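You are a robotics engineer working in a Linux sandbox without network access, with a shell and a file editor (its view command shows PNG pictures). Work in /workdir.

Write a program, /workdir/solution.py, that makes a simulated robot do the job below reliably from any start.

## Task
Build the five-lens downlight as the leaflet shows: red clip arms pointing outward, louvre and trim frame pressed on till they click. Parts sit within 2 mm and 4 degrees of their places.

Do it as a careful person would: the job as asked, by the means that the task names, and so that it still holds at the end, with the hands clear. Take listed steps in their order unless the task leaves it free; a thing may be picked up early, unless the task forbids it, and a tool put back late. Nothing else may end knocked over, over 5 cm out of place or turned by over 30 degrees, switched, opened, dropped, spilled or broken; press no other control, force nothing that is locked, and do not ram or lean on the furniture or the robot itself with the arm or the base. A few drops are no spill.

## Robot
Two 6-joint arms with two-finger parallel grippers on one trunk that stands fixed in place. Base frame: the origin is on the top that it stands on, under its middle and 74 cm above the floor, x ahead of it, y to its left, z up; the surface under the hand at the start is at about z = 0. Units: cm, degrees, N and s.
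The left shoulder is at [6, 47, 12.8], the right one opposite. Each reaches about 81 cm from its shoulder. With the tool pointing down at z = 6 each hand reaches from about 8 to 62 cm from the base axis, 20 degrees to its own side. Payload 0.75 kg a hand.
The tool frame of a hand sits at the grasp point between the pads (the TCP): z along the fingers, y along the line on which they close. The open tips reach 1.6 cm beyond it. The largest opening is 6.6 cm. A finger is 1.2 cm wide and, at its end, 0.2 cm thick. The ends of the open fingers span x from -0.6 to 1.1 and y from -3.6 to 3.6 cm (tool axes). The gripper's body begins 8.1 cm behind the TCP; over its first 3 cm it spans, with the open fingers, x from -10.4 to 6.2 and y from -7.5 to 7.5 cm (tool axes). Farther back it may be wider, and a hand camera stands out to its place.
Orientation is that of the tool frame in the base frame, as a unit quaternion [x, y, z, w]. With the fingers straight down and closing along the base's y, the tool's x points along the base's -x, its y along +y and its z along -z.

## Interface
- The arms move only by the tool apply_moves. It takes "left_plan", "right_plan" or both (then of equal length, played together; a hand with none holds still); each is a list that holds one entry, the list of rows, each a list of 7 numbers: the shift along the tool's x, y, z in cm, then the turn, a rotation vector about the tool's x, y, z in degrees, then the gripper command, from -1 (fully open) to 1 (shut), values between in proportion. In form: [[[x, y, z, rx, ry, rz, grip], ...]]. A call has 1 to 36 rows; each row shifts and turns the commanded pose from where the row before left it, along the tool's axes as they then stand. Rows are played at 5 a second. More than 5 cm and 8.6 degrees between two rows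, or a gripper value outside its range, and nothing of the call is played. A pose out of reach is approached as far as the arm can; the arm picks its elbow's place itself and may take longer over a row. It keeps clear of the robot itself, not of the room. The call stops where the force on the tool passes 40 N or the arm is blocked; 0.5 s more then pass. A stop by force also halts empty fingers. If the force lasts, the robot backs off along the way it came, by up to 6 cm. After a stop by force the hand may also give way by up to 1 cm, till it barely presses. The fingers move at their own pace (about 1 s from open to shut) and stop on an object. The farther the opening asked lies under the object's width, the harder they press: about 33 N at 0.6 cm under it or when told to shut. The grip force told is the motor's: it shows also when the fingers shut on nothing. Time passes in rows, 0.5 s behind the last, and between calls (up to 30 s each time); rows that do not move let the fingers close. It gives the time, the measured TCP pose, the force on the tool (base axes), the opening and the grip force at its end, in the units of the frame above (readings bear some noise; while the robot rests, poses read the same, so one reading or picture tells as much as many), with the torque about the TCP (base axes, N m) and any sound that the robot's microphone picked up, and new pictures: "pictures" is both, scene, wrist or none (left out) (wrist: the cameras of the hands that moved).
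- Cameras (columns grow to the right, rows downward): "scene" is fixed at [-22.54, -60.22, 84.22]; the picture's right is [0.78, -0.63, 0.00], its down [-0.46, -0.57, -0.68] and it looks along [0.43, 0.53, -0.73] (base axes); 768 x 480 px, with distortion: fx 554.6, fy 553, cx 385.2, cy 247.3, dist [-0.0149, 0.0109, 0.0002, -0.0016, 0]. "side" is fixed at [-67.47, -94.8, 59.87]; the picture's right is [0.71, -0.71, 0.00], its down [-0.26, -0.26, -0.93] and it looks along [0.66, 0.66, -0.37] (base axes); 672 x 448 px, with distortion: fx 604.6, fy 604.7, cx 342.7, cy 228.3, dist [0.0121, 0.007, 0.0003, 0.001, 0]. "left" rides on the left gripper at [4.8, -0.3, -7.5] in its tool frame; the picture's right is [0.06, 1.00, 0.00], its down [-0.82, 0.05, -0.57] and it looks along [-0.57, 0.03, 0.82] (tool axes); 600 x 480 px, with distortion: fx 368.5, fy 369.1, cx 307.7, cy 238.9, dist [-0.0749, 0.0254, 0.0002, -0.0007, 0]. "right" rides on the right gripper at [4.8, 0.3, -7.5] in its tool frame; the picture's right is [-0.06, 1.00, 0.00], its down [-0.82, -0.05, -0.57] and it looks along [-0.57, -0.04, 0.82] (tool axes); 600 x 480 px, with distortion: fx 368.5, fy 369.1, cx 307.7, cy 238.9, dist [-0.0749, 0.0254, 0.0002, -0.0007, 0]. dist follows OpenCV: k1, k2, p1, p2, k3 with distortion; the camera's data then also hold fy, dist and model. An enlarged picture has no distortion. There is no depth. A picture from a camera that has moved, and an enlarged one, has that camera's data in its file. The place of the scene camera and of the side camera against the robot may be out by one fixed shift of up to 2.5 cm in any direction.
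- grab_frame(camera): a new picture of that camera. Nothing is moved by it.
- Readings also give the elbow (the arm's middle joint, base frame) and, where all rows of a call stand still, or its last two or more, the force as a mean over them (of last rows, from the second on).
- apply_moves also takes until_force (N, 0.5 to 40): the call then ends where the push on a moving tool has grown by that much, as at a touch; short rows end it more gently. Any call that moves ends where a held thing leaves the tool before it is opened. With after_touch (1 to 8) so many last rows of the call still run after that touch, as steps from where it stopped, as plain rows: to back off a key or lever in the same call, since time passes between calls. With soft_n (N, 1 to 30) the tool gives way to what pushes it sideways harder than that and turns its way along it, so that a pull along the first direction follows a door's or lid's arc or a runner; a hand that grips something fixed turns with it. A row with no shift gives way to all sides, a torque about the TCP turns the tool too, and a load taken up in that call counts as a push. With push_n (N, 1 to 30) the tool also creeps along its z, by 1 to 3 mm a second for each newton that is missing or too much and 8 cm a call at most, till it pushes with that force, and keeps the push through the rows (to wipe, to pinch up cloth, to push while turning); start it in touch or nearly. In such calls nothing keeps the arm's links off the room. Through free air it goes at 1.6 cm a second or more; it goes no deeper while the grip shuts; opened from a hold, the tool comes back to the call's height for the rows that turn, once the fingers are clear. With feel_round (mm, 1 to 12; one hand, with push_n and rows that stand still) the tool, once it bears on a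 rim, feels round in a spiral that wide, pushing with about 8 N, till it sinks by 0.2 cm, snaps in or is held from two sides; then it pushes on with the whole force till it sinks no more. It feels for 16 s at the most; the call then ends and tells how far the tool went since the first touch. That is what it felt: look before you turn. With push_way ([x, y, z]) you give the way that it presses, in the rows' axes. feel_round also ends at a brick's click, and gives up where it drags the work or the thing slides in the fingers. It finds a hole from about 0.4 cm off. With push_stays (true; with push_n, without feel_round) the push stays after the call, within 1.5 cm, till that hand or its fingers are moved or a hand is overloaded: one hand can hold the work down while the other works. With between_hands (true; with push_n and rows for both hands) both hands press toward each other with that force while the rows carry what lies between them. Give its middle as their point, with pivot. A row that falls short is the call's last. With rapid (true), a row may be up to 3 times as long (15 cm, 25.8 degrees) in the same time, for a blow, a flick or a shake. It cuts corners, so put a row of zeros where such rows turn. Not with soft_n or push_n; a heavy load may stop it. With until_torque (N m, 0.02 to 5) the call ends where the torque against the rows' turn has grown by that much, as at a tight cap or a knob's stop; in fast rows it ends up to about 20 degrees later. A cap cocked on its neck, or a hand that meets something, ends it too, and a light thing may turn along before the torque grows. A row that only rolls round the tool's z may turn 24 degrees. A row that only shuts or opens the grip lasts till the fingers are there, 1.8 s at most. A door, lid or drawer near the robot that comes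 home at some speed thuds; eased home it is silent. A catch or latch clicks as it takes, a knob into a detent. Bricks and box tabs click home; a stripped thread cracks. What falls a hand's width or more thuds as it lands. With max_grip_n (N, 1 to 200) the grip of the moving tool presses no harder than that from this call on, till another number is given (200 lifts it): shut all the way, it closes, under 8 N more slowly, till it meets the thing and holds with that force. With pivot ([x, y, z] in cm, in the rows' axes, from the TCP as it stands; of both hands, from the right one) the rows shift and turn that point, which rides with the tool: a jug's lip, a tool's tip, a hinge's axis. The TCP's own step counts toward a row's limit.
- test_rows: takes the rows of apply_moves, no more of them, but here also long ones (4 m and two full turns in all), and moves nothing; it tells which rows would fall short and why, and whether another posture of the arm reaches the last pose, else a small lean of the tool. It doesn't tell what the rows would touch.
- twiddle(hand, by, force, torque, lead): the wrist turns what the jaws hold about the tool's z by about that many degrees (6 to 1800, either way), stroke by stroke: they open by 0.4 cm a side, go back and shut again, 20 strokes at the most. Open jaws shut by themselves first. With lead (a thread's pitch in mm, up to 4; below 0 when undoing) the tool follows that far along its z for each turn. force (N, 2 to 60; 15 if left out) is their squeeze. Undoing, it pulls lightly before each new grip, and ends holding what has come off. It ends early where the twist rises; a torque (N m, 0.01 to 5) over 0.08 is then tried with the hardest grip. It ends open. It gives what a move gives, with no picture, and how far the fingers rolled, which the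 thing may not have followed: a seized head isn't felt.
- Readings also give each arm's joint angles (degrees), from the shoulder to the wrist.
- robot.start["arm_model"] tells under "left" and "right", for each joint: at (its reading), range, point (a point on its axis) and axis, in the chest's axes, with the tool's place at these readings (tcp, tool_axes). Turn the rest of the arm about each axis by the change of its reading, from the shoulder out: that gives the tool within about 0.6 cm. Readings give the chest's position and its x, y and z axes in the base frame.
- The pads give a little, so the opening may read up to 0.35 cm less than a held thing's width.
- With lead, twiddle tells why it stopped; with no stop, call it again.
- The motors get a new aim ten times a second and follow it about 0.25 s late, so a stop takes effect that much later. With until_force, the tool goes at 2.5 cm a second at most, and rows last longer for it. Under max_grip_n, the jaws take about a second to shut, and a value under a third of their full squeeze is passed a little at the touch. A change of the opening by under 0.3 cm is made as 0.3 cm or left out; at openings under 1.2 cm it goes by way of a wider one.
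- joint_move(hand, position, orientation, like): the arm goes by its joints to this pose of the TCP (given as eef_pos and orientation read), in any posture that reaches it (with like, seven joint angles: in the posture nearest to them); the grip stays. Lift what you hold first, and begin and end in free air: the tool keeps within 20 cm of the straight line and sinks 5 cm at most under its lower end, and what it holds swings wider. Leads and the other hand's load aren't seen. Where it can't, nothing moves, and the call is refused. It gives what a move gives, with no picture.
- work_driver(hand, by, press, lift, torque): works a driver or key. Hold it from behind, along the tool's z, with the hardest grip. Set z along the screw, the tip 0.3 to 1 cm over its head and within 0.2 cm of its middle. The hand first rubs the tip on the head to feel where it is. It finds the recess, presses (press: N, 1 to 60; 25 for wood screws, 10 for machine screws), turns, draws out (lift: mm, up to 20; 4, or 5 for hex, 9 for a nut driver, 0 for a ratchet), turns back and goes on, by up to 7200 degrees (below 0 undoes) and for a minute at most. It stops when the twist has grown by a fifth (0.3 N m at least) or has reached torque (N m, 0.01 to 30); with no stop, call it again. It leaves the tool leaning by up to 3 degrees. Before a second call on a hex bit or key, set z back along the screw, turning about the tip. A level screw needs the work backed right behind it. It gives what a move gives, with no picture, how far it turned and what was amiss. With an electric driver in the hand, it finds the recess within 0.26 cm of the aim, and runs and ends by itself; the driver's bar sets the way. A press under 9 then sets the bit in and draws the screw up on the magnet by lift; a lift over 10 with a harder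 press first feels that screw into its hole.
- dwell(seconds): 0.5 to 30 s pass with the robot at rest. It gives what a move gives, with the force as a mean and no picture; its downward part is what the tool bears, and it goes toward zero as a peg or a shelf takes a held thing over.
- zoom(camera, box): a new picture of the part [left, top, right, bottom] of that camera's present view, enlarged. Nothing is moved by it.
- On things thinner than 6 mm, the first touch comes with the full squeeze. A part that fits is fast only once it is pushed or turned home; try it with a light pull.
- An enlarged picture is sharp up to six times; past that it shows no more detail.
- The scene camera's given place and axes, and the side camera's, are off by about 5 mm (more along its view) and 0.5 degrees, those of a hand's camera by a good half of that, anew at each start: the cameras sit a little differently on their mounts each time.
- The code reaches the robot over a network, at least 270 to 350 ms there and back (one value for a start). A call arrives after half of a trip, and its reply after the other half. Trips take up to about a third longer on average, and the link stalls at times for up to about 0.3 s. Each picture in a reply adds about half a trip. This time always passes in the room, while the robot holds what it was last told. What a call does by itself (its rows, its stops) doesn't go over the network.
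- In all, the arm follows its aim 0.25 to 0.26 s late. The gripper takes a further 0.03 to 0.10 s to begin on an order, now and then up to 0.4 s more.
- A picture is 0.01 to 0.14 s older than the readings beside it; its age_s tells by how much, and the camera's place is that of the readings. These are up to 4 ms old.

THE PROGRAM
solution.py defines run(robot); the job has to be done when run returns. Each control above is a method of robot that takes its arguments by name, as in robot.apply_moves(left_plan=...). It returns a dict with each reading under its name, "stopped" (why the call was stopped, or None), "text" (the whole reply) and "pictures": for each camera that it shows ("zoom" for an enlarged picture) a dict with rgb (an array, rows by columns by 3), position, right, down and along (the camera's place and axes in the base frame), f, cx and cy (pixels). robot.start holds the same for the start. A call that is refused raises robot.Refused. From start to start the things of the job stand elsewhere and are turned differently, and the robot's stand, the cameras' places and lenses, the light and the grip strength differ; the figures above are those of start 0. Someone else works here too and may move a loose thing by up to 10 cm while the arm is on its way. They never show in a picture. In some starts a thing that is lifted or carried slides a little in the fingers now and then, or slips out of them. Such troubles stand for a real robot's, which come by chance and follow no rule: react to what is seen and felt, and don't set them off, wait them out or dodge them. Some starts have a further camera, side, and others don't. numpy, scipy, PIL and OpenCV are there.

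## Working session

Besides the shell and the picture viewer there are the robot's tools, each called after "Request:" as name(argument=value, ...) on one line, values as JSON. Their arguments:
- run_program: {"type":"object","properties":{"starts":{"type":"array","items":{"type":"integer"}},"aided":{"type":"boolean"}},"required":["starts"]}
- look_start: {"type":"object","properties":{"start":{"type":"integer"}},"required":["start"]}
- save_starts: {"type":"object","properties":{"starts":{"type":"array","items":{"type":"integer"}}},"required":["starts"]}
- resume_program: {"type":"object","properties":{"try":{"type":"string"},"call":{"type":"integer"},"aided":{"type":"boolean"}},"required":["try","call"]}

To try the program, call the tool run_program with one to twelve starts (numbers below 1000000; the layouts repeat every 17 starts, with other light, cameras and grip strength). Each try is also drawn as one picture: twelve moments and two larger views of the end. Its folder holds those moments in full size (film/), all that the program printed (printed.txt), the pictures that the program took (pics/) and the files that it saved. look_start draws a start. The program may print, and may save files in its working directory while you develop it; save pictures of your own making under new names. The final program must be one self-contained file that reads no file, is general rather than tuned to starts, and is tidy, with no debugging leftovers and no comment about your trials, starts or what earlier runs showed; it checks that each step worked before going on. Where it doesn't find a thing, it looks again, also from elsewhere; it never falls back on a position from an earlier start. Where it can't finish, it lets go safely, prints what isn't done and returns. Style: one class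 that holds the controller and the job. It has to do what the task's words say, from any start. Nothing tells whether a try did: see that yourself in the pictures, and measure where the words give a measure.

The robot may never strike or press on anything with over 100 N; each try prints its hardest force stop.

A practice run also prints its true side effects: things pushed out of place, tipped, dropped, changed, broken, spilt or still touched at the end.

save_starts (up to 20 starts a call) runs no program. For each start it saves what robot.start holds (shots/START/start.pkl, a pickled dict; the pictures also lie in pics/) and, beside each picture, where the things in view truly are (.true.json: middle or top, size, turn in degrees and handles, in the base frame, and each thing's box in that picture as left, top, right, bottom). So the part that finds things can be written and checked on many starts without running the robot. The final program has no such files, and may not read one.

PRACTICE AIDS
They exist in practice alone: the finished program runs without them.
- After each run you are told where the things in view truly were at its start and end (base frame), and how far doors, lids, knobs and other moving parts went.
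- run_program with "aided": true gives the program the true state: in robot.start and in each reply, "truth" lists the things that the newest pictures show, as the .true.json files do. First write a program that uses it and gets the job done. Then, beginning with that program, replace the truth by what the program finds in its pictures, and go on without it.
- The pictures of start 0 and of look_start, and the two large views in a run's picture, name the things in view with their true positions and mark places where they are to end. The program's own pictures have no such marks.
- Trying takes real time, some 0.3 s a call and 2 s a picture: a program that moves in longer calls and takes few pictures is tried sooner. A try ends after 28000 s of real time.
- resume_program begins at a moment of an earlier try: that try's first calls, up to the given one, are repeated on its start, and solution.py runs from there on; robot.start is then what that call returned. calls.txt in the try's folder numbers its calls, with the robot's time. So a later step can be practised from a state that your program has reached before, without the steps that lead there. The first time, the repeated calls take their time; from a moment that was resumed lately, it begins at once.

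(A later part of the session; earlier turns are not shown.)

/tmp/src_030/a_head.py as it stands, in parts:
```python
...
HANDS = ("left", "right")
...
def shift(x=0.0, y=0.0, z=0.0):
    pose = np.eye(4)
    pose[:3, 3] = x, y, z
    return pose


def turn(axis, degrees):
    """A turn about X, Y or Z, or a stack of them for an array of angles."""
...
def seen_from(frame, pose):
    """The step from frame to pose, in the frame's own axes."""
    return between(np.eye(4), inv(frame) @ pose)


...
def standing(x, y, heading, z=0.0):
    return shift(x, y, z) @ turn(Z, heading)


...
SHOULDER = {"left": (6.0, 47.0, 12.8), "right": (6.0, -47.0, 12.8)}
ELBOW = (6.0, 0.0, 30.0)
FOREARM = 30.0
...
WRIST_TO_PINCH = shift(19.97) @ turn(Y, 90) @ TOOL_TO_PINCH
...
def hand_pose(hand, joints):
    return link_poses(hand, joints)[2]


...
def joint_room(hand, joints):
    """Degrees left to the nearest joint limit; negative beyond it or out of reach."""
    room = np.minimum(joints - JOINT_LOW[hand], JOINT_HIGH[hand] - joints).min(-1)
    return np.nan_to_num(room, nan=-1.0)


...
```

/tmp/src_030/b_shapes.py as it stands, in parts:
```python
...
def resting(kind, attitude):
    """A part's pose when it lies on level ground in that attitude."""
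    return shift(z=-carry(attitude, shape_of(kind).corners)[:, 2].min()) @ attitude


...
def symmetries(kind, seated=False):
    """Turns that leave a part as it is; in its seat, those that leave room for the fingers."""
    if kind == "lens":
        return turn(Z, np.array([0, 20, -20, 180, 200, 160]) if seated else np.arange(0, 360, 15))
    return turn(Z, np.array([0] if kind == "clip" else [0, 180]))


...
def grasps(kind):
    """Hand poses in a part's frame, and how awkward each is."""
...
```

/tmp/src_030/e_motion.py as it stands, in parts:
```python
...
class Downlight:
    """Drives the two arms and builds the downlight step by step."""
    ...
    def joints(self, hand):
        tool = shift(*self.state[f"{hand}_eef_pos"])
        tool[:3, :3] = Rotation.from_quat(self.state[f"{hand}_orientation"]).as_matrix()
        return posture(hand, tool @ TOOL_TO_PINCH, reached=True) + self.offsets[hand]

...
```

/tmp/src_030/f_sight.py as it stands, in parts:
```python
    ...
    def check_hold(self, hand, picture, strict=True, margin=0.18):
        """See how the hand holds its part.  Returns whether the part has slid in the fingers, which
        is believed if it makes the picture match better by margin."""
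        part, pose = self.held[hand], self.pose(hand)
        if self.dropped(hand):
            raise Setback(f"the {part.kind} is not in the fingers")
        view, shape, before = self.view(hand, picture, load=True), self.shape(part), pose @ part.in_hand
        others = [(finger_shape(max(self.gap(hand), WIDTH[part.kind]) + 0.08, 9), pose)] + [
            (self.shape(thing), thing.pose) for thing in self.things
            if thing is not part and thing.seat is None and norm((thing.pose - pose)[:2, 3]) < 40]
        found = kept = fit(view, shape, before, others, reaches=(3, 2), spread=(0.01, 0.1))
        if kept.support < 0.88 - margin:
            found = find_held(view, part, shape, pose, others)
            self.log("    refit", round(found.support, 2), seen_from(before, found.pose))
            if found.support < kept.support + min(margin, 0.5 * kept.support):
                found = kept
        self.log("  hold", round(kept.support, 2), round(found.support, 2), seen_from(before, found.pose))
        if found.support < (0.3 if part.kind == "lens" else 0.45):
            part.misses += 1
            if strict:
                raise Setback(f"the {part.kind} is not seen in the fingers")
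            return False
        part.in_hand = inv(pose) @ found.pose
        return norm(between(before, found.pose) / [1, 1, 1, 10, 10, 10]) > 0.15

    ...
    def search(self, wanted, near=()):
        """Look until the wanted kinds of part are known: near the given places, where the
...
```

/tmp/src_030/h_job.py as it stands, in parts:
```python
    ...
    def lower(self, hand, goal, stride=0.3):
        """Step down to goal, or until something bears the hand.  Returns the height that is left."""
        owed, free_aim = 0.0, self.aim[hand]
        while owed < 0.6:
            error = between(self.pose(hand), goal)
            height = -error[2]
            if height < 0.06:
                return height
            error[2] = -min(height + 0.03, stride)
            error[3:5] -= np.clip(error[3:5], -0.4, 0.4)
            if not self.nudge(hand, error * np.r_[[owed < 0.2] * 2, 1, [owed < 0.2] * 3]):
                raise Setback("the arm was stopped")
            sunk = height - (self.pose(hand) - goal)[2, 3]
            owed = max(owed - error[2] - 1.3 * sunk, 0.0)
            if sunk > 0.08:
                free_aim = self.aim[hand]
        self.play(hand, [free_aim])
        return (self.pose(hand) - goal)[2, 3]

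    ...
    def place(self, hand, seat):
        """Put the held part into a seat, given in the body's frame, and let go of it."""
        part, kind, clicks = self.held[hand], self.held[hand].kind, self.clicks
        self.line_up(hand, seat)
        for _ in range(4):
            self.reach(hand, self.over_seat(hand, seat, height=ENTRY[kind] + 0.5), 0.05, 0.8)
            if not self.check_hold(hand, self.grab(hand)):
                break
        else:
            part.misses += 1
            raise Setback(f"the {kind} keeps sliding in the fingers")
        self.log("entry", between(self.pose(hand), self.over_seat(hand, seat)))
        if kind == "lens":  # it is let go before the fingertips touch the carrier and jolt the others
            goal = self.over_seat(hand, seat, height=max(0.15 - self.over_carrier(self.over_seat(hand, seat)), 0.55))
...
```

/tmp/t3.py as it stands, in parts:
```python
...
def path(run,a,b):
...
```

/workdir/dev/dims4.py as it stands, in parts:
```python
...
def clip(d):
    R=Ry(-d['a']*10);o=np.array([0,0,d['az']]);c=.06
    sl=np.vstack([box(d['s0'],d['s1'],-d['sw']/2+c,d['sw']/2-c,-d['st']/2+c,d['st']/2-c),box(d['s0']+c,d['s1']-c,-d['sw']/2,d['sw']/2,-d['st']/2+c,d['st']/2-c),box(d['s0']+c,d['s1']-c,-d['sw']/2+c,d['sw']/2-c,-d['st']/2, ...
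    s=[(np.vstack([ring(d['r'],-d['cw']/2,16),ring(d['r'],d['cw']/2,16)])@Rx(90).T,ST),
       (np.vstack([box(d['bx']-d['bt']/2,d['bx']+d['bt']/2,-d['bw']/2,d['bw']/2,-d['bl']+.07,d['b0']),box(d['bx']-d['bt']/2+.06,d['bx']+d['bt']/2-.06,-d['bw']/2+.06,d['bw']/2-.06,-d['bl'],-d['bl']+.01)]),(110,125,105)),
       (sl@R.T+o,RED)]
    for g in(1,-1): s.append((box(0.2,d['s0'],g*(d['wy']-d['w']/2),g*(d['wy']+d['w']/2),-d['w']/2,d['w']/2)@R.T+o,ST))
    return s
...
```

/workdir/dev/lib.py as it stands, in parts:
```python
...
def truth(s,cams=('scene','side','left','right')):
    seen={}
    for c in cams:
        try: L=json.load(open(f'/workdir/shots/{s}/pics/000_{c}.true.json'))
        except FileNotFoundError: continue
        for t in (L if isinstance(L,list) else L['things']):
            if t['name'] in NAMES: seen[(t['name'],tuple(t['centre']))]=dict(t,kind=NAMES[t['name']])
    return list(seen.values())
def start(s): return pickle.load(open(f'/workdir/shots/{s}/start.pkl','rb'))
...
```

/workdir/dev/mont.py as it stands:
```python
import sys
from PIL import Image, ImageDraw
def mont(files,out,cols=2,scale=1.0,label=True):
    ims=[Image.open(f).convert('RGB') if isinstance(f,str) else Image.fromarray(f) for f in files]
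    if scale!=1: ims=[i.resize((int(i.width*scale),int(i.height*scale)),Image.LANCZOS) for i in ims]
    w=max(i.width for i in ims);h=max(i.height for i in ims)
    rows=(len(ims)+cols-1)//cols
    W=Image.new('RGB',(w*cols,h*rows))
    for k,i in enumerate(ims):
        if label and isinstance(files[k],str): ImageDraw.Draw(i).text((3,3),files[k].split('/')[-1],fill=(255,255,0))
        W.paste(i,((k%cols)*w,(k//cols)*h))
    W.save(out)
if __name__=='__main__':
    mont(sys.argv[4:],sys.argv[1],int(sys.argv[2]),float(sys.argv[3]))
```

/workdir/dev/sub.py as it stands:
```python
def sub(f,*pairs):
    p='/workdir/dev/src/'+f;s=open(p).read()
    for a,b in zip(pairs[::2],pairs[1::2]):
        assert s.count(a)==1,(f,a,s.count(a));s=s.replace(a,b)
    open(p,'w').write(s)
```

```bash
cd /workdir && sed -n 271,510p dev/src/h_job.py; cat dev/mk.sh; cat dev/lib.py; ls dev runs | head -100
```

```text
                        key=lambda stray: stray.support, default=found)
            score, found = min(score, found.support - stray.support + 0.03), stray
        elif score < 0:
            guesses = [part.pose @ shift(x, 0, z) for x, z in product((-1, 0, 1), (0.4, 1.0))]
            found = max(found, locate(view, shape, guesses, 15, others), key=lambda f: f.support)
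        if score < 0.08: self.log("   stray", round(found.support, 2), seen_from(part.pose, found.pose))
        return score, found

    def inspect(self, hand, parts, doubt=0.0):
        """Check that parts sit in their seats, if need be from two sides.  Unseats and returns
        those that don't."""
        body, verdicts, pending = self.body, {part: [] for part in parts}, parts
        steep = 50 if any(part.kind == "lens" for part in parts) else 20

        def total(part):
            return sum(score + part.fast for score, _ in verdicts[part]) - doubt

        for eye, anew in product((hand, HANDS[hand == "left"]), (False, True)):
            along = 0.6 * np.mean([part.seat[X, 3] for part in pending]) * (anew or eye != hand)
            view = self.side_view(eye, steep, anew, along)
            if view is None:
                continue
            guesses = variants(view, body.pose, (-2, 0, 2), (-0.03, 0, 0.03))
            seen = locate(view, self.product, guesses, 15 if body.seen_by == eye else 45)
            if seen.support < 0.55:
                rest = assembled([thing for thing in self.things if thing.seat is not None and thing not in parts])
                seen = max(seen, locate(view, rest, guesses, 45), key=lambda found: found.support)
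            self.log("inspect", round(seen.support, 2))
            if seen.support < 0.38:
                with suppress(Setback):
                    self.see_body(eye)
                continue
            self.note("body", seen.pose).seen_by = eye
            for part in pending:
                verdict = self.judge(view, part)
                if verdict:
                    verdict[1].pose = inv(body.pose) @ verdict[1].pose
                    verdicts[part].append(verdict)
            pending = [part for part in pending if len(verdicts[part]) < 1 + (total(part) < 0.08)]
            if not pending:
                break
        wrong = [part for part in parts if total(part) < 0]
        for part in wrong:
            self.set_seat(part, None)
            best = max((found for _, found in verdicts[part]), key=lambda found: found.support, default=None)
            if best and best.support > 0.45 + doubt:
                part.pose = body.pose @ best.pose
            else:
                self.lose(part)
        return wrong

    # ---- the job

    def free_seats(self, kind):
        taken = [thing.seat[:3, 3] for thing in self.things if thing.kind == kind and thing.seat is not None]
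        return [seat for seat in SEATS[kind] if all(norm(seat[:3, 3] - place) > 1 for place in taken)]

    def to_do(self):
        return [kind for kind in SEATS for _ in self.free_seats(kind)]

    def set_up_body(self):
        """Leave the body where the arms can work on it, or clear such a place and carry it there.
        Returns whether it was moved."""
        body = self.body
        for _ in range(6):
            if body not in self.held.values():
                self.put_away()
            if not self.search(["body"], self.last_seen):
                raise Setback("the body was not found")
            site, blockers = self.choose_site()
            self.log("site", None if site is None else (site[:2, 3], heading_of(site)), [b.kind for b in blockers])
            self.site = body.pose if site is None else site
            if site is None:
                return False
            if not blockers:
                break
            self.pick(min(HANDS, key=lambda hand: self.pick_costs(hand, blockers[0]).min()), blockers[0])
        else:
            raise Setback("the place for the body could not be cleared")
        if not self.holder():
            extra = {hand: self.moving_costs(hand, site) for hand in HANDS}
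            hand = min(HANDS, key=lambda hand: (self.pick_costs(hand, body) + extra[hand]).min())
            self.pick(hand, body, extra[hand])
        hand, sites = self.holder(), site @ symmetries("body")
        self.set_down(hand, sites[self.pose_costs(hand, sites @ inv(body.in_hand), self.assembly()).argmin()])
        self.see_body(hand)
        return True

    def check_seats(self, kind, doubt):
        """See whether a part that has gone missing lies in or on a free seat."""
        places, seats = self.last_seen, self.free_seats(kind)
        strays = [Thing(kind, self.body.pose @ seat) for seat in seats]
        for stray, seat in zip(strays, seats):
            self.things.append(stray)
            self.set_seat(stray, seat)
        self.inspect(self.body.seen_by or "left", strays, doubt)
        self.last_seen, self.mislaid = places, False

    def find(self, kind):
        """Make sure that a loose part of this kind is known, unless it has fallen into its seat."""
        if not self.search(["body"], self.last_seen):
            raise Setback("the body was not found")
        if self.mislaid and not any(self.on_body(thing.pose) for thing in self.known(kind)):
            self.check_seats(kind, 0.1)
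        if self.free_seats(kind) and not self.search([kind], self.last_seen):
            self.check_seats(kind, 0.02)
            if self.free_seats(kind) and not self.known(kind):
                raise Setback(f"no {kind} was found")

    def fetch(self, kind):
        """Pick up a part of this kind, if possible with a grasp that lets it be fitted, or else
        move the body first."""
        body, options = self.body, []
        fitting = {hand: np.min([self.direct_costs(hand, kind, body.pose @ seat)
                                 for seat in self.free_seats(kind)], 0) for hand in HANDS}
        astray = [thing for thing in self.known(kind) if self.on_body(thing.pose)]
        for hand, thing in product(HANDS, astray or self.known(kind)):
            extra = np.minimum(fitting[hand], 40)
            options.append(((self.pick_costs(hand, thing) + extra).min() - (body.seen_by == hand), hand, thing, extra))
        cost, hand, thing, extra = min(options, key=lambda option: option[0])
        awkward = min(costs.min() for costs in fitting.values()) > HOPELESS or kind == "board" and cost > 39
        if awkward and self.persist(self.set_up_body):
            return
        self.log("fetch", kind, hand, round(cost, 1), thing.pose[:3, 3])
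        if cost == np.inf:
            places = [thing.pose[:2, 3] for thing in self.known(kind)]
            self.search([kind] * (len(places) + 1), places)
            raise Setback(f"the {kind} is out of reach")
        if cost < 39 and body.seen_by != hand:
            self.see_body(hand)
        self.pick(hand, thing, extra)

    def add(self, kind):
        """Fit one part of this kind, by way of the table if it needs a new grasp."""
        for _ in range(5):
            if not self.holder():
                self.find(kind)
                if not self.free_seats(kind):
                    return
                self.fetch(kind)
            if not self.holder():
                continue
            hand, body = self.holder(), self.body
            part, seats = self.held[hand], self.free_seats(kind)
            grasp = inv(part.in_hand)
            self.log("in hand", seen_from(np.eye(4), grasp), self.gap(hand))
            usable = suits(kind, grasp, spare=1.0) and part.misses < 2
            if usable and body.seen_by != hand and min(
                    self.place_costs(hand, kind, body.pose @ seat, grasp[None]).min() for seat in seats) < HOPELESS:
                self.see_body(hand)
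            cost = np.array([self.place_costs(hand, kind, body.pose @ seat, grasp[None])[:, 0] for seat in seats])
            if usable and cost.min() < HOPELESS:
                cost += np.abs(symmetries(kind, True)[:, 0, 1]) * 3
                number, variant = np.unravel_index(cost.argmin(), cost.shape)
                self.place(hand, seats[number] @ symmetries(kind, True)[variant])
                last = kind in SMALL and not self.free_seats(kind)
                due = [thing for thing in self.assembly() if thing is part or last and thing.kind in SMALL]
                if self.inspect(hand, due):
                    raise Setback(f"not everything sits right after fitting the {kind}")
                return
            self.set_down(hand, self.choose_rest(hand, seats))
        raise Setback(f"no grasp of the {kind} lets it be fitted")

    def next_step(self):
        """Do what comes next in the leaflet's order, given what is done."""
        part = self.holder() and self.held[self.holder()]
        loose = [thing for thing in self.assembly() if thing.kind in PRESSED and not thing.fast]
        if part is self.body:
            self.set_up_body()
        elif part and part.kind != self.undone()[0]:
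            self.put_away()
        elif loose:
            self.press_home(loose[0])
        else:
            self.add(self.to_do()[0])

    def undone(self):
        return [thing.kind for thing in self.assembly() if thing.kind in PRESSED and not thing.fast] + self.to_do()

    def recover(self):
        """After a setback, lift the hands clear and forget what they no longer hold."""
        for hand in HANDS:
            part = self.held[hand]
            if self.dropped(hand):
                self.held[hand] = None
                self.lose(part)
                self.last_seen = [self.pose(hand)[:2, 3]]
            if self.pose(hand)[2, 3] < 9:
                self.glide(hand, shift(z=10 - self.pose(hand)[2, 3]) @ self.pose(hand), 1.0)

    def look_anew(self):
        """Forget the loose things, in case one of them was mistaken, and look for them again."""
        for thing in self.things:
            thing.evidence = 0.0
        self.things = [thing for thing in self.things if thing.kind not in SEATS or thing.seat is not None
                       or self.carried(thing) or self.on_body(thing.pose)]
        self.balked = []
        self.look_round()

    def persist(self, step, *arguments, tries=7):
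        """Carry out a step, and try it again after a setback."""
        for attempt in range(tries):
            try:
                if attempt == 4:
                    self.look_anew()
                return step(*arguments)
            except Setback as setback:
                print(f"Setback: {setback}.")
                self.recover()
                if attempt == tries - 1:
                    raise

    def put_away(self):
        """Set down whatever is still held, gently, wherever there is room."""
        hand = self.holder()
        if hand:
            self.set_down(hand, self.choose_rest(hand, []))

    def build(self):
        """Do the whole job, and say what is left undone if that proves impossible."""
        with suppress(Setback):
            self.persist(self.survey)
            self.persist(self.search, ["body"] + self.to_do())
            self.persist(self.set_up_body)
            for _ in range(30):
                if self.undone():
                    self.persist(self.next_step)
        with suppress(Setback):
            self.persist(self.put_away, tries=3)
        for hand in HANDS:
            self.park(hand)
        print("Not done: " + ", ".join(self.undone()) if self.undone() else "The downlight is built.")

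    def log(self, *words):
        pass


def run(robot):
    Downlight(robot).build()
cd /workdir; cat dev/src/*.py dev/${1:-x_dev}.py > solution.py
if [ -n "$2" ]; then echo "CK='$(base64 -w0 $2)'" >> solution.py; else echo "CK=None" >> solution.py; fi
python3 -c "import solution"
import os;os.environ['OPENBLAS_NUM_THREADS']='1'
import glob,pickle,json,sys,time
exec(compile(''.join(open(_f).read() for _f in sorted(glob.glob('/workdir/dev/src/*.py'))),'/workdir/solution.py','exec'))
sys.path.insert(0,'/workdir/dev')
from mont import mont
np.set_printoptions(precision=2,suppress=True,linewidth=170)
NAMES={'narrow downlight body':'body','wide led board':'board','lens carrier':'carrier','cone lens':'lens','spring clip':'clip','glare louvre':'louvre','trim frame':'trim','leaflet':'leaflet','kitting board':'kit'}
def truth(s,cams=('scene','side','left','right')):
    seen={}
    for c in cams:
        try: L=json.load(open(f'/workdir/shots/{s}/pics/000_{c}.true.json'))
        except FileNotFoundError: continue
        for t in (L if isinstance(L,list) else L['things']):
            if t['name'] in NAMES: seen[(t['name'],tuple(t['centre']))]=dict(t,kind=NAMES[t['name']])
    return list(seen.values())
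def start(s): return pickle.load(open(f'/workdir/shots/{s}/start.pkl','rb'))
def draw(view,items,k=1,crop=None,gamma=.7):
    im=cv2.resize((255*(view.rgb.clip(0,255)/255)**gamma*np.where(view.free>0,1,.6)[...,None]).astype(np.uint8),None,fx=k,fy=k,interpolation=cv2.INTER_CUBIC);al=[]
    for n,(sh,pose,*o) in enumerate(items):
        e=outline(view,sh,pose,o[0] if o else ())
        if len(e.points)==0: continue
        px=project(view,carry(pose,e.points));al.append(px)
        for u in px: cv2.circle(im,tuple(int(round(16*v)) for v in(u+.5)*k-.5),10,[(255,0,255),(0,0,255),(255,128,0)][n%3],-1,cv2.LINE_AA,4)
    if crop and al:
        al=np.vstack(al);a=np.maximum((al.min(0)-crop)*k,0).astype(int);b=((al.max(0)+crop)*k).astype(int);im=im[a[1]:b[1],a[0]:b[0]]
    return im
def pinch(D,c):
    P=shift(*D[c+'_eef_pos']);P[:3,:3]=Rotation.from_quat(D[c+'_orientation']).as_matrix();return P@TOOL_TO_PINCH
def survey(s):
    D,L=pickle.load(open(f'/workdir/runs/015_start{s}/survey.pkl','rb'));T=[dict(t,kind=NAMES[t['name']]) for t in D['truth'] if t['name'] in NAMES]
    V=[]
    for tag,c,p,st in L:
        v=make_view(p,camera_pose(p));v.picture=p
        if c in HANDS: v=masked(v,[carry(pinch(st,c),finger_corners(6.6,g,0,7.2)) for g in SIDES],20)
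        v.cam=c;v.tag=tag;v.state=st;V.append(v)
    return T,V
def diag(view,sh,pose,others=(),k=4,crop=10,gamma=.6,size=600):
    e=outline(view,sh,pose,others);px=project(view,carry(pose,e.points));off,st=edge_offsets(view,e,px,2);f=st*np.exp(-off**2)
    a=np.maximum(px.min(0)-crop,0).astype(int);b=(px.max(0)+crop).astype(int);sub=view.rgb[a[1]:b[1],a[0]:b[0]];k=min(size/max(sub.shape[:2]),10)
    im=cv2.resize((255*(sub.clip(0,255)/255)**gamma).astype(np.uint8),None,fx=k,fy=k,interpolation=cv2.INTER_CUBIC)
    for u,g in zip(px,f): cv2.circle(im,tuple(int(round(16*v)) for v in(u-a+.5)*k-.5),18,(255,0,255) if g>.5 else (255,255,0) if g>.1 else (0,80,255),-1,cv2.LINE_AA,4)
    return im
from PIL import Image
def trace(run):
    R=glob.glob(f'/workdir/runs/{run}*')[0];shots,calls=pickle.load(open(R+'/trace.pkl','rb'))
    F=sorted([f for f in glob.glob(R+'/pics/*.png') if f.endswith(('left.png','right.png'))],key=lambda f:int(f.split('/')[-1].split('_')[0]))[-len(shots):]
    for s,f in zip(shots,F): s['file']=f
    return R,shots,calls
def shot(R,sh,load=False):
    """rebuild a Downlight and its view at a picture"""
    f=sh['file'];p=dict(sh['picture'],rgb=np.array(Image.open(f).convert('RGB')))
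    d=Downlight.__new__(Downlight);h=sh['hand'];d.things=[];d.held={k:None for k in HANDS};d.mount={h:sh['mount']};d.pose=lambda _:sh['pose'];d.gap=lambda _:sh['gap'];so=list(shape_of('body').solids)
    for t in sh['things']:
        t=dict(t);hd=t.pop('held');th=Thing(**t);d.things.append(th)
        if hd: d.held[h]=th
        if th.kind=='body': d.body=th
        if th.seat is not None: so+=[(carry(th.seat,c),k) for c,k in shape_of(th.kind).solids]
    d.product=make_shape(so,.15) if len(so)>len(shape_of('body').solids) else shape_of('body')
    return d,d.view(h,p,load),p
def show(run,ns,out='v/a.png',cols=3,scale=1,k=1):
    R,S,_=trace(run);ims=[]
    for sh in S:
        if sh['n'] in ns:
            d,v,p=shot(R,sh,True);h=d.held[sh['hand']]
            it=[(d.shape(t),sh['pose']@t.in_hand if t is h else t.pose) for t in d.things if t.seat is None and t.kind!='leaflet']
            im=draw(v,it,k);cv2.putText(im,str(sh['n']),(5,20),0,.7,(255,255,0),2);ims.append(im)
    mont(ims,out,cols,scale)
def truths(sh): return [dict(t,kind=NAMES[t['name']]) for t in (sh['truth'] or []) if t['name'] in NAMES]
dev:
an1.py
an2.py
an3.py
an4.py
an5.py
an6.py
base0.py
dims.py
dims2.py
dims3.py
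dims4.py
dims5.py
dims6.py
lib.py
mk.sh
mont.py
ortho.py
plot.py
src
sub.py
t_a.py
t_b.py
t_c.py
t_cal.py
t_cast.py
t_find.py
t_hold.py
t_insp.py
t_kin.py
t_leaf.py
t_lens.py
t_lower.py
t_map.py
t_model.py
t_place.py
t_plan.py
t_small.py
t_spot.py
vis0.py
x_dev.py
x_mast.py
x_survey.py
x_sync.py

runs:
002_start0
003_start0
004_start0
005_start0
006_start9
007_start9
008_start17
009_start17
010_start17
011_start17
012_start0
012_start2
013_start2
014_start2
015_start24
015_start25
015_start30
015_start31
016_start24
016_start30
016_start31
017_start24
018_start11
019_start11
020_start11
021_start11
022_start11
023_start11
024_start18
024_start22
024_start25
024_start30
025_start18
025_start21
025_start22
025_start30
026_start18
026_start26
026_start27
026_start29
026_start30
026_start31
027_start18
028_start18
029_start34
029_start37
029_start40
029_start41
029_start42
029_start45
029_start48
029_start49
029_start50
030_start11
```

```bash
cd /workdir && cat dev/sub.py dev/x_dev.py; head -c 5000 runs/014_start2/printed.txt; echo; head -c 3000 runs/013_start2/printed.txt
```

```text
def sub(f,*pairs):
    p='/workdir/dev/src/'+f;s=open(p).read()
    for a,b in zip(pairs[::2],pairs[1::2]):
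        assert s.count(a)==1,(f,a,s.count(a));s=s.replace(a,b)
    open(p,'w').write(s)


import time, pickle
np.set_printoptions(precision=2,suppress=True,linewidth=190)
NAMES={'narrow downlight body':'body','wide led board':'board','lens carrier':'carrier','cone lens':'lens','spring clip':'clip','glare louvre':'louvre','trim frame':'trim','leaflet':'leaflet','kitting board':'kit'}
PROF=0
import ctypes
cv2.setNumThreads(1)
class Spy:
    def __init__(s,robot): s.r=robot;s.n=0;s.start=robot.start;s.Refused=robot.Refused;s.d=None;s.calls=[]
    def __getattr__(s,k):
        def f(**kw):
            s.n+=1;o=getattr(s.r,k)(**kw);t=o.get('text','')
            s.calls.append((s.n,k,{a:b for a,b in o.items() if a!='pictures'},{h:s.d.aim[h].copy() for h in HANDS}))
            if k=='apply_moves' and (o['stopped'] or any(w in t.lower() for w in('sound','click','thud','out of reach','heard'))):
                s.d.log('REPLY',o['stopped'],[l[:150] for l in t.split('\n') if any(w in l.lower() for w in('sound','click','thud','reach','heard','stop'))])
            return o
        return f
def run(robot):
    spy=Spy(robot);d=Downlight(spy);spy.d=d;F=open('log.txt','w')
    def log(*w): print('%d %.0fs'%(spy.n,d.state.get('time_s',0)),*w,file=F,flush=True)
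    d.log=log
    rec=d.recover
    def recover():
        import sys
        log('SETBACK',sys.exc_info()[1]);rec()
    d.recover=recover
    add=d.add
    def add2(kind):
        pickle.dump({k:v for k,v in vars(d).items() if k in('offsets','doubt','aim','aim_known','slack','opening','mount','last_seen','mislaid','balked','site')}|{'things':[dict(vars(t),held=[h for h in HANDS if d.held[h] is t]) for t in d.things]},open('ck_%d.pkl'%spy.n,'wb'));log('== add',kind);return add(kind)
    d.add=add2
    grab=d.grab;shots=[]
    def grab2(hand):
        p=grab(hand);shots.append(dict(n=spy.n,hand=hand,pose=d.pose(hand),gap=d.gap(hand),mount=d.mount.get(hand),things=[dict(vars(t),held=t is d.held[hand]) for t in d.things],picture={k:v for k,v in p.items() if k!='rgb'},truth=d.state.get('truth')));return p
    d.grab=grab2
    if CK:
        import base64
        c=pickle.loads(base64.b64decode(CK));T=c.pop('things');c.pop('held',0);c.pop('product',0);vars(d).update(c);so=list(d.product.solids)
        for t in T:
            hs=t.pop('held',[]);t=Thing(**t);d.things.append(t)
            for h in hs: d.held[h]=t
            if t.kind=='body': d.body=t
            if t.seat is not None:
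                t.seat=min((s@y for s in SEATS[t.kind] for y in symmetries(t.kind,True)),key=lambda s:norm(s-t.seat));so+=[(carry(t.seat,a),k) for a,k in shape_of(t.kind).solids]
        d.product=make_shape(so,.15);d.survey=lambda:None;se_=d.search;d.search=lambda *a:vars(d).pop("search");sub_=d.set_up_body
        def first(): d.set_up_body=sub_
        d.set_up_body=first
    if 'HOOK' in globals(): HOOK(d)
    import cProfile;pr=cProfile.Profile(time.process_time) if 0 else cProfile.Profile()
    try: pr.runcall(d.build) if PROF else d.build()
    finally:
        PROF and pr.dump_stats('prof.bin')
        log('cpu %.0f'%time.process_time());pickle.dump((shots,spy.calls),open('trace.pkl','wb'))
1 -75 50 bad waist [68.0, 73.0] | row 6: the arm would meet the robot's body; short by 0.6 cm and 3.0 degrees; another posture of the arm reaches the last pose) n=5
1 -60 45 bad waist [76.0, 129.0] | row 13: the arm would meet the robot's body; short by 0.3 cm and 1.0 degrees; no clear posture reaches the last pose from here; it does with the tool  n=24
1 -45 40 bad waist [77.0, 129.0] | row 14: the arm would meet the robot's body; short by 0.5 cm and 1.0 degrees; no clear posture reaches the last pose from here) n=23
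1 -30 30 bad waist [77.0, 129.0] | row 14: the arm would meet the robot's body; short by 0.5 cm and 1.0 degrees; no clear posture reaches the last pose from here) n=23
1 -15 20 bad waist [77.0, 129.0] | row 14: the arm would meet the robot's body; short by 0.4 cm and 1.0 degrees; no clear posture reaches the last pose from here) n=23
1 0 10 bad waist [77.0, 129.0] | row 14: the arm would meet the robot's body; short by 0.4 cm and 1.0 degrees; no clear posture reaches the last pose from here) n=23
1 15 -10 bad waist [77.0, 129.0] | row 14: the arm would meet the robot's body; short by 0.4 cm and 1.0 degrees; no clear posture reaches the last pose from here) n=23
1 30 -40 bad waist [77.0, 129.0] | row 14: the arm would meet the robot's body; short by 0.5 cm and 1.0 degrees; no clear posture reaches the last pose from here) n=23
1 45 -75 bad waist [77.0, 129.0] | row 14: the arm would meet the robot's body; short by 0.7 cm and 1.0 degrees; no clear posture reaches the last pose from here) n=23
1 60 -80 bad waist [77.0, 129.0] | row 14: the arm would meet the robot's body; short by 0.4 cm and 0.0 degrees; no clear posture reaches the last pose from here) n=23
-1 -75 50 bad waist [-68.0, -74.0] | row 6: the arm would meet the robot's body; short by 1.5 cm and 6.0 degrees; another posture of the arm reaches the last pose) n=6
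-1 -30 30 bad waist [-68.0, -129.0] | row 6: the arm would meet the robot's body; short by 1.6 cm and 3.0 degrees; no clear posture reaches the last pose from here) n=31
-1 15 -10 bad waist [-68.0, -129.0] | row 6: the arm would meet the robot's body; short by 2.5 cm and 3.0 degrees; no clear posture reaches the last pose from here) n=31
-1 60 -80 bad waist [-68.0, -129.0] | row 6: the arm would meet the robot's body; short by 3.3 cm and 3.0 degrees; no clear posture reaches the last pose from here) n=31
jm [ 122.2   -9.8   28.8    0.    71.  -177.8] REFUSED it found no way there; nothing moved
jm [ 146.7  -26.8   37.7    0.    79.1 -153.3] REFUSED it found no way there; nothing moved
jm [180.  -22.1  34.1   0.   78.  180. ] REFUSED it found no way there; nothing moved
jm [ 96.8 -20.   38.3   0.   71.7 156.8] REFUSED it found no way there; nothing moved
jm [114.4   6.5  13.6   0.   69.9 174.4] REFUSED it found no way there; nothing moved

[-4.79 15.65  1.  ] 1.0 left hand would fall short: row 7, 8, 9, 10, 11, 12, 13, 14, 15, 16, 17, 18, 19, 20, 21, 22, 23, 24, 25, 26, 27, 28, 29 (row 7: the arm would meet the robot's body; short by 0.6 cm and 1.0 degrees; no
[16.7  13.74 28.  ] 2.0 every row is in reach
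[-10.54  21.1    1.  ] 2.0 left hand would fall short: row 5, 6, 7, 8, 9, 10, 11, 12, 13, 14, 15, 16, 17, 18, 19, 20, 21, 22, 23, 24, 25, 26, 27, 28, 29 (row 5: the arm would meet the robot's body; short by 0.4 cm and 1.0 degre
[ 5.2 15.3 16. ] 2.0 left hand would fall short: row 8, 9, 10, 11, 12, 13, 14, 15, 16, 17, 18, 19, 20, 21, 22, 23, 24, 25, 26, 27, 28, 29 (row 8: the arm would meet the robot's body; short by 0.3 cm and 2.0 degrees; no cl
[-14.65   7.86   1.  ] -2.7 left hand would fall short: row 6, 7, 8, 9, 10, 11, 12, 13, 14, 15, 16, 17, 18, 19, 20, 21, 22, 23, 24, 25, 26, 27, 28, 29 (row 6: the arm would meet the robot's body; short by 1.0 cm and 1.0 degrees;
[ 5.81 17.58 28.  ] 2.0 left hand would fall short: row 12, 13, 14, 15, 16, 17, 18, 19, 20, 21, 22, 23, 24, 25, 26, 27, 28, 29 (row 12: the arm would meet the robot's body; short by 0.5 cm and 2.0 degrees; no clear posture r
[12.56  7.28 28.  ] 2.0 left hand would fall short: row 10, 11, 12, 13, 14, 15, 16, 17, 18, 19, 20, 21, 22, 23, 24, 25, 26, 27, 28, 29 (row 10: the arm would meet the robot's body; short by 0.7 cm and 2.0 degrees; no clear p
```

```bash
cd /workdir && python3 -c "
exec(open('dev/lib.py').read())
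S=start(2)
print(S['arm_model'])
for t in truth(2): print(t['kind'],t['centre'],t.get('turn'),t.get('size'))
"
```

```text
{'left': {'at': [4.06, -13.79, 0.0, 94.76, -0.12, 100.11, 3.94], 'range': [[-175.0, 175.0], [-104.0, 70.0], [0.0, 0.0], [2.0, 178.0], [-175.0, 175.0], [-105.0, 126.0], [-175.0, 175.0]], 'point': [[6.0, 47.0, -4.8], [6.0, 47.0, 0.0], [6.0, 47.0, 0.0], [4.64, 47.1, 30.56], [24.34, 45.7, 33.7], [34.19, 45.0, 35.27], [33.99, 45.04, 24.79]], 'axis': [[0.0, 0.0, -1.0], [0.0707, 0.9975, 0.0], [0.0, 0.0, 0.0], [0.0707, 0.9975, 0.0], [-0.9851, 0.0699, -0.1569], [0.0704, 0.9975, 0.002], [0.0188, -0.0033, 0.9998]], 'slides': [False, False, False, False, False, False, False], 'tcp': [33.82, 45.07, 15.3], 'tool_axes': [[-0.9998, 0.0008, 0.018], [0.0009, 1.0, 0.0033], [-0.018, 0.0033, -0.9998]]}, 'right': {'at': [-0.03, -3.68, 0.0, 99.33, -0.07, 85.53, 0.22], 'range': [[-175.0, 175.0], [-104.0, 70.0], [0.0, 0.0], [2.0, 178.0], [-175.0, 175.0], [-105.0, 126.0], [-175.0, 175.0]], 'point': [[6.0, -47.0, -4.8], [6.0, -47.0, 0.0], [6.0, -47.0, 0.0], [10.01, -47.0, 30.32], [29.92, -47.01, 28.36], [39.87, -47.02, 27.37], [39.66, -47.03, 16.9]], 'axis': [[0.0, 0.0, 1.0], [0.0006, 1.0, 0.0], [0.0, 0.0, 0.0], [0.0006, 1.0, 0.0], [0.9952, -0.0006, -0.0983], [0.0004, 1.0, -0.0013], [-0.0205, -0.0013, -0.9998]], 'slides': [False, False, False, False, False, False, False], 'tcp': [39.47, -47.04, 7.4], 'tool_axes': [[-0.9998, 0.005, 0.0197], [0.005, 1.0, -0.0014], [-0.0197, -0.0013, -0.9998]]}}
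body [15.1, 2.0, 1.4] None [16.2, 3.4, 2.8]
board [16.5, 24.2, 1.7] None [13.6, 2.6, 0.3]
carrier [18.3, -16.0, 0.7] None [13.7, 2.7, 1.3]
lens [18.1, 36.0, 0.9] None [2.4, 2.4, 1.6]
lens [29.3, 19.0, 0.8] None [2.4, 2.4, 1.6]
lens [35.6, 30.4, 0.8] None [2.4, 2.4, 1.6]
lens [7.5, 0.8, 0.8] None [2.4, 2.4, 1.6]
lens [-9.4, 3.7, 0.8] None [2.4, 2.4, 1.6]
clip [21.7, -4.7, 0.3] None [4.0, 1.7, 2.7]
clip [31.1, 1.1, 0.3] None [4.0, 1.7, 2.7]
louvre [-9.7, -12.5, 1.3] None [14.4, 3.4, 2.6]
trim [34.6, -28.9, 0.6] None [16.3, 5.4, 1.2]
kit [16.5, 24.2, 1.0] None [22.0, 17.0, 1.9]
```

```bash
cd /workdir && python3 - <<'E'
import sys;sys.path.insert(0,'dev')
from sub import sub
sub('h_job.py','''            if sunk > 0.08:
                free_aim = self.aim[hand]
''','''            if self.state[f"{hand}_wrist_force"][Z] > 24:
                break
            if sunk > 0.08:
                free_aim = self.aim[hand]
''','ENTRY[kind] + 0.5), 0.05','ENTRY[kind] + 0.38), 0.05','part.misses < 2','part.misses < 3')
sub('f_sight.py','(0.3 if part.kind == "lens" else 0.45)','(0.22 if part.kind == "lens" else 0.45)')
E
cat > dev/x_flip.py <<'E'

np.set_printoptions(precision=1,suppress=True,linewidth=190)
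def run(robot):
    d=Downlight(robot)
    def test(h,Q,tag):
        rows=d.rows(h,Q)
        try: t=robot.test_rows(**{h+'_plan':[rows]})['text']
        except robot.Refused as e: t='REFUSED '+str(e)
        m=re.search(r'\(row (\d+):.*',t,re.S)
        print(tag,h,(Q[int(m.group(1))-1],m.group(0)[:170]) if m else t[:100])
    for h,s in (('right',-1),('left',1)):
        q=d.joints(h)
        Q=[np.r_[s*w,q[1:]] for w in (15,30,45)+tuple(np.arange(52,72,0.7))]
        test(h,Q,'outward')
        for w,r in ((40,160),(40,-160),(58,160),(62,160),(62,-160),(64,160)):
            end=np.array([s*w,-100,-60,r,110,0.])
            mid=np.array([s*30,-100,-50,r,90,0.])
            Q=list(np.linspace(q,mid,28)[1:])+list(np.linspace(mid,end,9)[1:])
            test(h,Q,f'flip {w} {r}')
E
sh dev/mk.sh x_flip && echo ok
```

```text
ok
```

View /workdir/shots/2/pics/000_side.png

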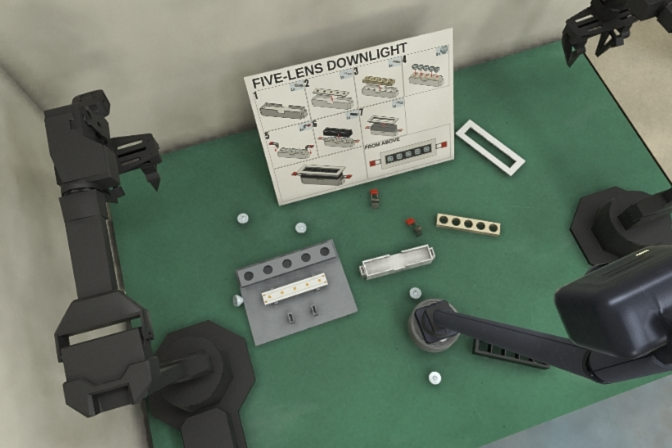

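Request:
run_program(starts=[2], aided=true)

```text
start 2: the program ran to its end; ended at 5 s after 14 calls; force stops 0; side effects: none; picture: runs/031_start2/film.png
truly, at the start (base frame, cm): narrow downlight body middle [15.1, 2.0, 1.4], turned -94.0 degrees; wide led board middle [16.5, 24.2, 1.7], turned -90.0 degrees; lens carrier middle [18.3, -16.0, 0.7], turned 61.0 degrees; cone lens middle [18.1, 36.0, 0.9], turned -165.0 degrees; cone lens middle [29.3, 19.0, 0.8], turned 142.0 degrees; cone lens middle [35.6, 30.4, 0.8], turned 46.0 degrees; cone lens middle [7.5, 0.8, 0.8], turned 128.0 degrees; cone lens middle [-9.4, 3.7, 0.8], turned 120.0 degrees; spring clip middle [21.7, -4.7, 0.3], turned 12.0 degrees; spring clip middle [31.1, 1.1, 0.3], turned -15.0 degrees; glare louvre middle [-9.7, -12.5, 1.3], turned -121.0 degrees; trim frame middle [34.6, -28.9, 0.6], turned 27.0 degrees; kitting board middle [16.5, 24.2, 1.0], turned -90.0 degrees
truly, at the end (base frame, cm): narrow downlight body middle [15.1, 2.0, 1.4], turned -94.0 degrees; wide led board middle [16.5, 24.2, 1.7], turned -90.0 degrees; lens carrier middle [18.3, -16.0, 0.7], turned 61.0 degrees; cone lens middle [18.1, 36.0, 0.9], turned -165.0 degrees; cone lens middle [29.3, 19.0, 0.8], turned 142.0 degrees; cone lens middle [35.6, 30.4, 0.8], turned 46.0 degrees; cone lens middle [7.5, 0.8, 0.8], turned 128.0 degrees; cone lens middle [-9.4, 3.7, 0.8], turned 120.0 degrees; spring clip middle [21.7, -4.7, 0.3], turned 12.0 degrees; spring clip middle [31.1, 1.1, 0.3], turned -15.0 degrees; glare louvre middle [-9.7, -12.5, 1.3], turned -121.0 degrees; trim frame middle [34.6, -28.9, 0.6], turned 27.0 degrees; kitting board middle [16.5, 24.2, 1.0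], turned -90.0 degrees
 "(row 11: the arm can't take that pose from this posture; short by 1.1 cm and 1.0 degrees; no clear posture reaches the last pose from here)")
flip 58 160 right (array([-12.3, -43. , -14.8,  65.1,  87.3,   0.2]), "(row 11: the arm can't take that pose from this posture; short by 1.5 cm and 2.0 degrees; no clear posture reaches the last pose from here)")
flip 62 160 right (array([-12.3, -43. , -14.8,  65.1,  87.3,   0.2]), "(row 11: the arm can't take that pose from this posture; short by 1.5 cm and 2.0 degrees; no clear posture reaches the last pose from here)")
flip 62 -160 right (array([-12.3, -43. , -14.8, -65.3,  87.3,   0.2]), "(row 11: the arm can't take that pose from this posture; short by 1.1 cm and 1.0 degrees; no clear posture reaches the last pose from here)")
flip 64 160 right (array([-12.3, -43. , -14.8,  65.1,  87.3,   0.2]), "(row 11: the arm can't take that pose from this posture; short by 1.5 cm and 2.0 degrees; no clear posture reaches the last pose from here)")
outward left (array([ 66. , -13.9,   4.9,   0.2, 100. ,  -4.1]), "(row 24: the arm would meet the robot's body; short by 0.5 cm and 1.0 degrees; no clear posture reaches the last pose from here; it does with the tool turned by [4.0, 15.")
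flip 40 160 left (array([  8.5, -45.8, -15.4,  59.4,  96.3,  -2.6]), "(row 10: the arm can't take that pose from this posture; short by 5.3 cm and 8.0 degrees; no clear posture reaches the last pose from here)")
flip 40 -160 left (array([  24.9,  -87.2,  -41.9, -136.3,   91.5,   -0.6]), "(row 23: the arm would meet the robot's body; short by 1.4 cm and 2.0 degrees; no clear posture reaches the last pose from here)")
flip 58 160 left (array([  8.5, -45.8, -15.4,  59.4,  96.3,  -2.6]), "(row 10: the arm can't take that pose from this posture; short by 5.3 cm and 8.0 degrees; no clear posture reaches the last pose from here)")
flip 62 160 left (array([  8.5, -45.8, -15.4,  59.4,  96.3,  -2.6]), "(row 10: the arm can't take that pose from this posture; short by 5.3 cm and 8.0 degrees; no clear posture reaches the last pose from here)")
flip 62 -160 left (array([  24.9,  -87.2,  -41.9, -136.3,   91.5,   -0.6]), "(row 23: the arm would meet the robot's body; short by 1.4 cm and 2.0 degrees; no clear posture reaches the last pose from here)")
flip 64 160 left (array([  8.5, -45.8, -15.4,  59.4,  96.3,  -2.6]), "(row 10: the arm can't take that pose from this posture; short by 5.3 cm and 8.0 degrees; no clear posture reaches the last pose from here)")
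```

```bash
cd /workdir && cat runs/031_start2/printed.txt | head -8 | cut -c1-260; cat dev/t_plan.py; cat > /tmp/f1.py <<'E'
exec(open('/workdir/dev/lib.py').read())
def posture(hand, pose, reached=False):
    wrist = pose @ inv(WRIST_TO_PINCH)
    x, y, z = np.moveaxis(wrist[..., :3, 3] - SHOULDER[hand], -1, 0)
    way=np.where(x<0,-1,1)
    out, upper = way*np.hypot(x, y), norm(ELBOW)
    span = np.hypot(out, z)
    cosine = (upper ** 2 + span ** 2 - FOREARM ** 2) / (2 * upper * span)
    rise = np.pi/2-np.arctan2(out,z) + np.arccos(np.where(cosine < 1, cosine, 1 if reached else np.nan))
    waist = np.degrees(np.arctan2(way*y, way*x))
    shoulder = np.degrees(np.arctan2(ELBOW[2], ELBOW[0]) - rise)
    elbow = np.degrees(np.arccos(np.clip((span**2-upper**2-FOREARM**2)/(2*upper*FOREARM),-1,1))-np.arctan2(ELBOW[2], ELBOW[0]))
    m = turn(Y, -shoulder-elbow) @ turn(Z, -waist) @ wrist
    angles = [np.arctan2(m[..., 1, 0], -m[..., 2, 0]), np.arccos(np.clip(m[..., 0, 0], -1, 1)),
              np.arctan2(m[..., 0, 1], m[..., 0, 2])]
    return np.stack([waist, shoulder, elbow, *np.degrees(angles)], -1)
for q in ([10,5,20,10,80,30],[-60,-100,-60,160,110,20]): print(posture('right',hand_pose('right',np.array(q,float))))
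JOINT_LOW = {"left": [-75, -103, -72, -173, 12, -171], "right": [-64, -103, -72, -173, 12, -171]}
JOINT_HIGH = {"left": [64, 68, 84, 173, 124.5, 171], "right": [75, 68, 84, 173, 124.5, 171]}
for kind,pose in (('lens',standing(-9.4,3.7,0)@resting('lens',turn(X,0))),('lens',standing(-9.4,3.7,0)@resting('lens',turn(X,180))),('louvre',standing(-9.7,-12.5,-121)),('carrier',standing(-6.1,-17.7,0)),('carrier',standing(-6.1,-17.7,60)),('carrier',standing(-6.1,-17.7,120))):
  for h in HANDS:
    G,c=grasps(kind);P=(pose@symmetries(kind))[:,None]@G
    ok=[joint_room(h,posture(h,S))>=0 for S in (P,P@shift(z=3),P@shift(z=6),P@shift(z=9),shift(z=3)@P,shift(z=5)@P)]
    print(kind,h,[o.sum() for o in ok],[(ok[0]&o).sum() for o in ok])
    al=np.all(ok,0) if np.all(ok,0).any() else ok[0]
    for i,j in sorted(zip(*np.nonzero(al)),key=lambda ij:c[ij[1]])[:4]: print('   ',np.all(ok,0).any(),c[j],seen_from(np.eye(4),G[j]),posture(h,P[i,j]))
E
python3 /tmp/f1.py
```

```text
outward right (array([-66. ,  -3.8,   9.5,  -0.1,  85.5,   0.3]), "(row 24: the arm would meet the robot's body; short by 0.4 cm and 1.0 degrees; no clear posture reaches the last pose from here; it does with the tool turned by [-5.0, 14")
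flip 40 160 right (array([-12.3, -43. , -14.8,  65.1,  87.3,   0.2]), "(row 11: the arm can't take that pose from this posture; short by 1.5 cm and 2.0 degrees; no clear posture reaches the last pose from here)")
flip 40 -160 right (array([-12.3, -43. , -14.8, -65.3,  87.3,   0.2]), "(row 11: the arm can't take that pose from this posture; short by 1.1 cm and 1.0 degrees; no clear posture reaches the last pose from here)")
flip 58 160 right (array([-12.3, -43. , -14.8,  65.1,  87.3,   0.2]), "(row 11: the arm can't take that pose from this posture; short by 1.5 cm and 2.0 degrees; no clear posture reaches the last pose from here)")
flip 62 160 right (array([-12.3, -43. , -14.8,  65.1,  87.3,   0.2]), "(row 11: the arm can't take that pose from this posture; short by 1.5 cm and 2.0 degrees; no clear posture reaches the last pose from here)")
flip 62 -160 right (array([-12.3, -43. , -14.8, -65.3,  87.3,   0.2]), "(row 11: the arm can't take that pose from this posture; short by 1.1 cm and 1.0 degrees; no clear posture reaches the last pose from here)")
flip 64 160 right (array([-12.3, -43. , -14.8,  65.1,  87.3,   0.2]), "(row 11: the arm can't take that pose from this posture; short by 1.5 cm and 2.0 degrees; no clear posture reaches the last pose from here)")
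outward left (array([ 66. , -13.9,   4.9,   0.2, 100. ,  -4.1]), "(row 24: the arm would meet the robot's body; short by 0.5 cm and 1.0 degrees; no clear posture reaches the last pose from here; it does with the tool turned by [4.0, 15.")
exec(open('/workdir/dev/lib.py').read())
def world(s):
    d=Downlight(SimpleNamespace(start=start(s)));T=truth(s)
    for t in T:
        k=t['kind'];x,y,z=t['centre'];h=t['yaw']
        if k=='leaflet': p=standing(x-9.65,y,h+90)
        elif k=='clip':
            p=standing(x,y,h,0 if t['tilt']>20 else .6)@resting(k,turn(Y,t['tilt']));c=carry(p,np.array([[1.5,0,-.5]]))[0];p[:2,3]-=c[:2]-[x,y]
        elif k=='lens': p=standing(x,y,h,.6*(z>1.2))@resting(k,turn(Y,t['tilt']))
        else: p=standing(x,y,h,1.5*(k=='board'))
        d.note(k,p)
    if not d.known('leaflet'): d.note('leaflet',standing({2:35,3:50,4:46,5:46,8:50,11:49}[s],0,0))
    return d
if __name__=='__main__':
  for s in eval(sys.argv[1]):
    d=world(s);t0=time.time()
    try: site,bl=d.choose_site()
    except Exception as e: print(s,'ERR',repr(e));continue
    b=d.known('body')[0];o='%d body %s %.0f -> '%(s,b.pose[:2,3],heading_of(b.pose))+('stay' if site is None else '%s %.0f'%(site[:2,3],heading_of(site)))+' %.0fs '%(time.time()-t0)
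    o+=str([b.kind for b in bl])
    if site is not None: o+='pick %.0f '%min(d.pick_costs(h,b).min() for h in HANDS);b.pose=site
    for b_ in bl: d.things.remove(b_)
    for k in SEATS:
        o+=' '+k[:4]
        for t in d.known(k):
            c={h:(d.pick_costs(h,t)+np.minimum(np.min([d.direct_costs(h,k,b.pose@q) for q in SEATS[k]],0),40)).min() for h in HANDS};h=min(c,key=c.get)
            o+=' %s%.0f'%(h[0],c[h])
        for t in d.known(k): d.things.remove(t)
    print(o)
[10.  5. 20. 10. 80. 30.]
[ -60. -100.  -60.  160.  110.   20.]
lens left [np.int64(0), np.int64(0), np.int64(0), np.int64(19), np.int64(0), np.int64(0)] [np.int64(0), np.int64(0), np.int64(0), np.int64(0), np.int64(0), np.int64(0)]
lens right [np.int64(1), np.int64(4), np.int64(9), np.int64(7), np.int64(2), np.int64(8)] [np.int64(1), np.int64(0), np.int64(0), np.int64(0), np.int64(0), np.int64(0)]
    False 20.0 [  0.32   0.14   0.93  15.34 -39.74   5.58] [ -60.3  -102.74  -68.48  140.53  120.14  -50.03]
lens left [np.int64(0), np.int64(0), np.int64(0), np.int64(0), np.int64(0), np.int64(0)] [np.int64(0), np.int64(0), np.int64(0), np.int64(0), np.int64(0), np.int64(0)]
lens right [np.int64(0), np.int64(0), np.int64(0), np.int64(0), np.int64(0), np.int64(0)] [np.int64(0), np.int64(0), np.int64(0), np.int64(0), np.int64(0), np.int64(0)]
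louvre left [np.int64(0), np.int64(2), np.int64(1), np.int64(3), np.int64(0), np.int64(0)] [np.int64(0), np.int64(0), np.int64(0), np.int64(0), np.int64(0), np.int64(0)]
louvre right [np.int64(0), np.int64(0), np.int64(0), np.int64(0), np.int64(0), np.int64(0)] [np.int64(0), np.int64(0), np.int64(0), np.int64(0), np.int64(0), np.int64(0)]
carrier left [np.int64(0), np.int64(1), np.int64(7), np.int64(8), np.int64(0), np.int64(0)] [np.int64(0), np.int64(0), np.int64(0), np.int64(0), np.int64(0), np.int64(0)]
carrier right [np.int64(23), np.int64(35), np.int64(49), np.int64(72), np.int64(25), np.int64(26)] [np.int64(23), np.int64(23), np.int64(23), np.int64(23), np.int64(23), np.int64(23)]
    True 7.25 [ 2.07  0.    0.53  0.   60.    0.  ] [  73.81   22.05   40.81   61.96   70.44 -152.29]
    True 7.25 [ 4.12  0.    0.46  0.   50.    0.  ] [  74.1    16.45   40.83   54.58   64.7  -144.9 ]
    True 7.25 [ -2.07   0.     0.53   0.   -60.     0.  ] [73.15 23.37 40.51 61.74 70.22 26.6 ]
    True 7.25 [ -4.12   0.     0.46   0.   -50.     0.  ] [73.26 17.61 40.61 54.35 64.52 33.97]
carrier left [np.int64(0), np.int64(0), np.int64(1), np.int64(4), np.int64(0), np.int64(0)] [np.int64(0), np.int64(0), np.int64(0), np.int64(0), np.int64(0), np.int64(0)]
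carrier right [np.int64(0), np.int64(0), np.int64(3), np.int64(11), np.int64(0), np.int64(0)] [np.int64(0), np.int64(0), np.int64(0), np.int64(0), np.int64(0), np.int64(0)]
carrier left [np.int64(0), np.int64(0), np.int64(0), np.int64(0), np.int64(0), np.int64(0)] [np.int64(0), np.int64(0), np.int64(0), np.int64(0), np.int64(0), np.int64(0)]
carrier right [np.int64(8), np.int64(15), np.int64(24), np.int64(32), np.int64(8), np.int64(8)] [np.int64(8), np.int64(8), np.int64(8), np.int64(8), np.int64(8), np.int64(8)]
    True 24.9 [ -5.38   0.14   0.54  14.51 -59.59   8.38] [ 68.19  13.3   76.75 109.9   61.29   8.99]
    True 24.9 [  5.38  -0.14   0.54 -14.51  59.59   8.38] [  69.46   10.49   76.49  109.55   60.22 -167.72]
    True 32.9 [ -5.4    0.2    0.55  21.75 -59.09  12.56] [64.38 15.65 71.31 95.61 62.48 16.62]
    True 32.9 [  5.4   -0.2    0.55 -21.75  59.09  12.56] [  65.49   13.36   71.09   95.4    62.16 -160.57]
```

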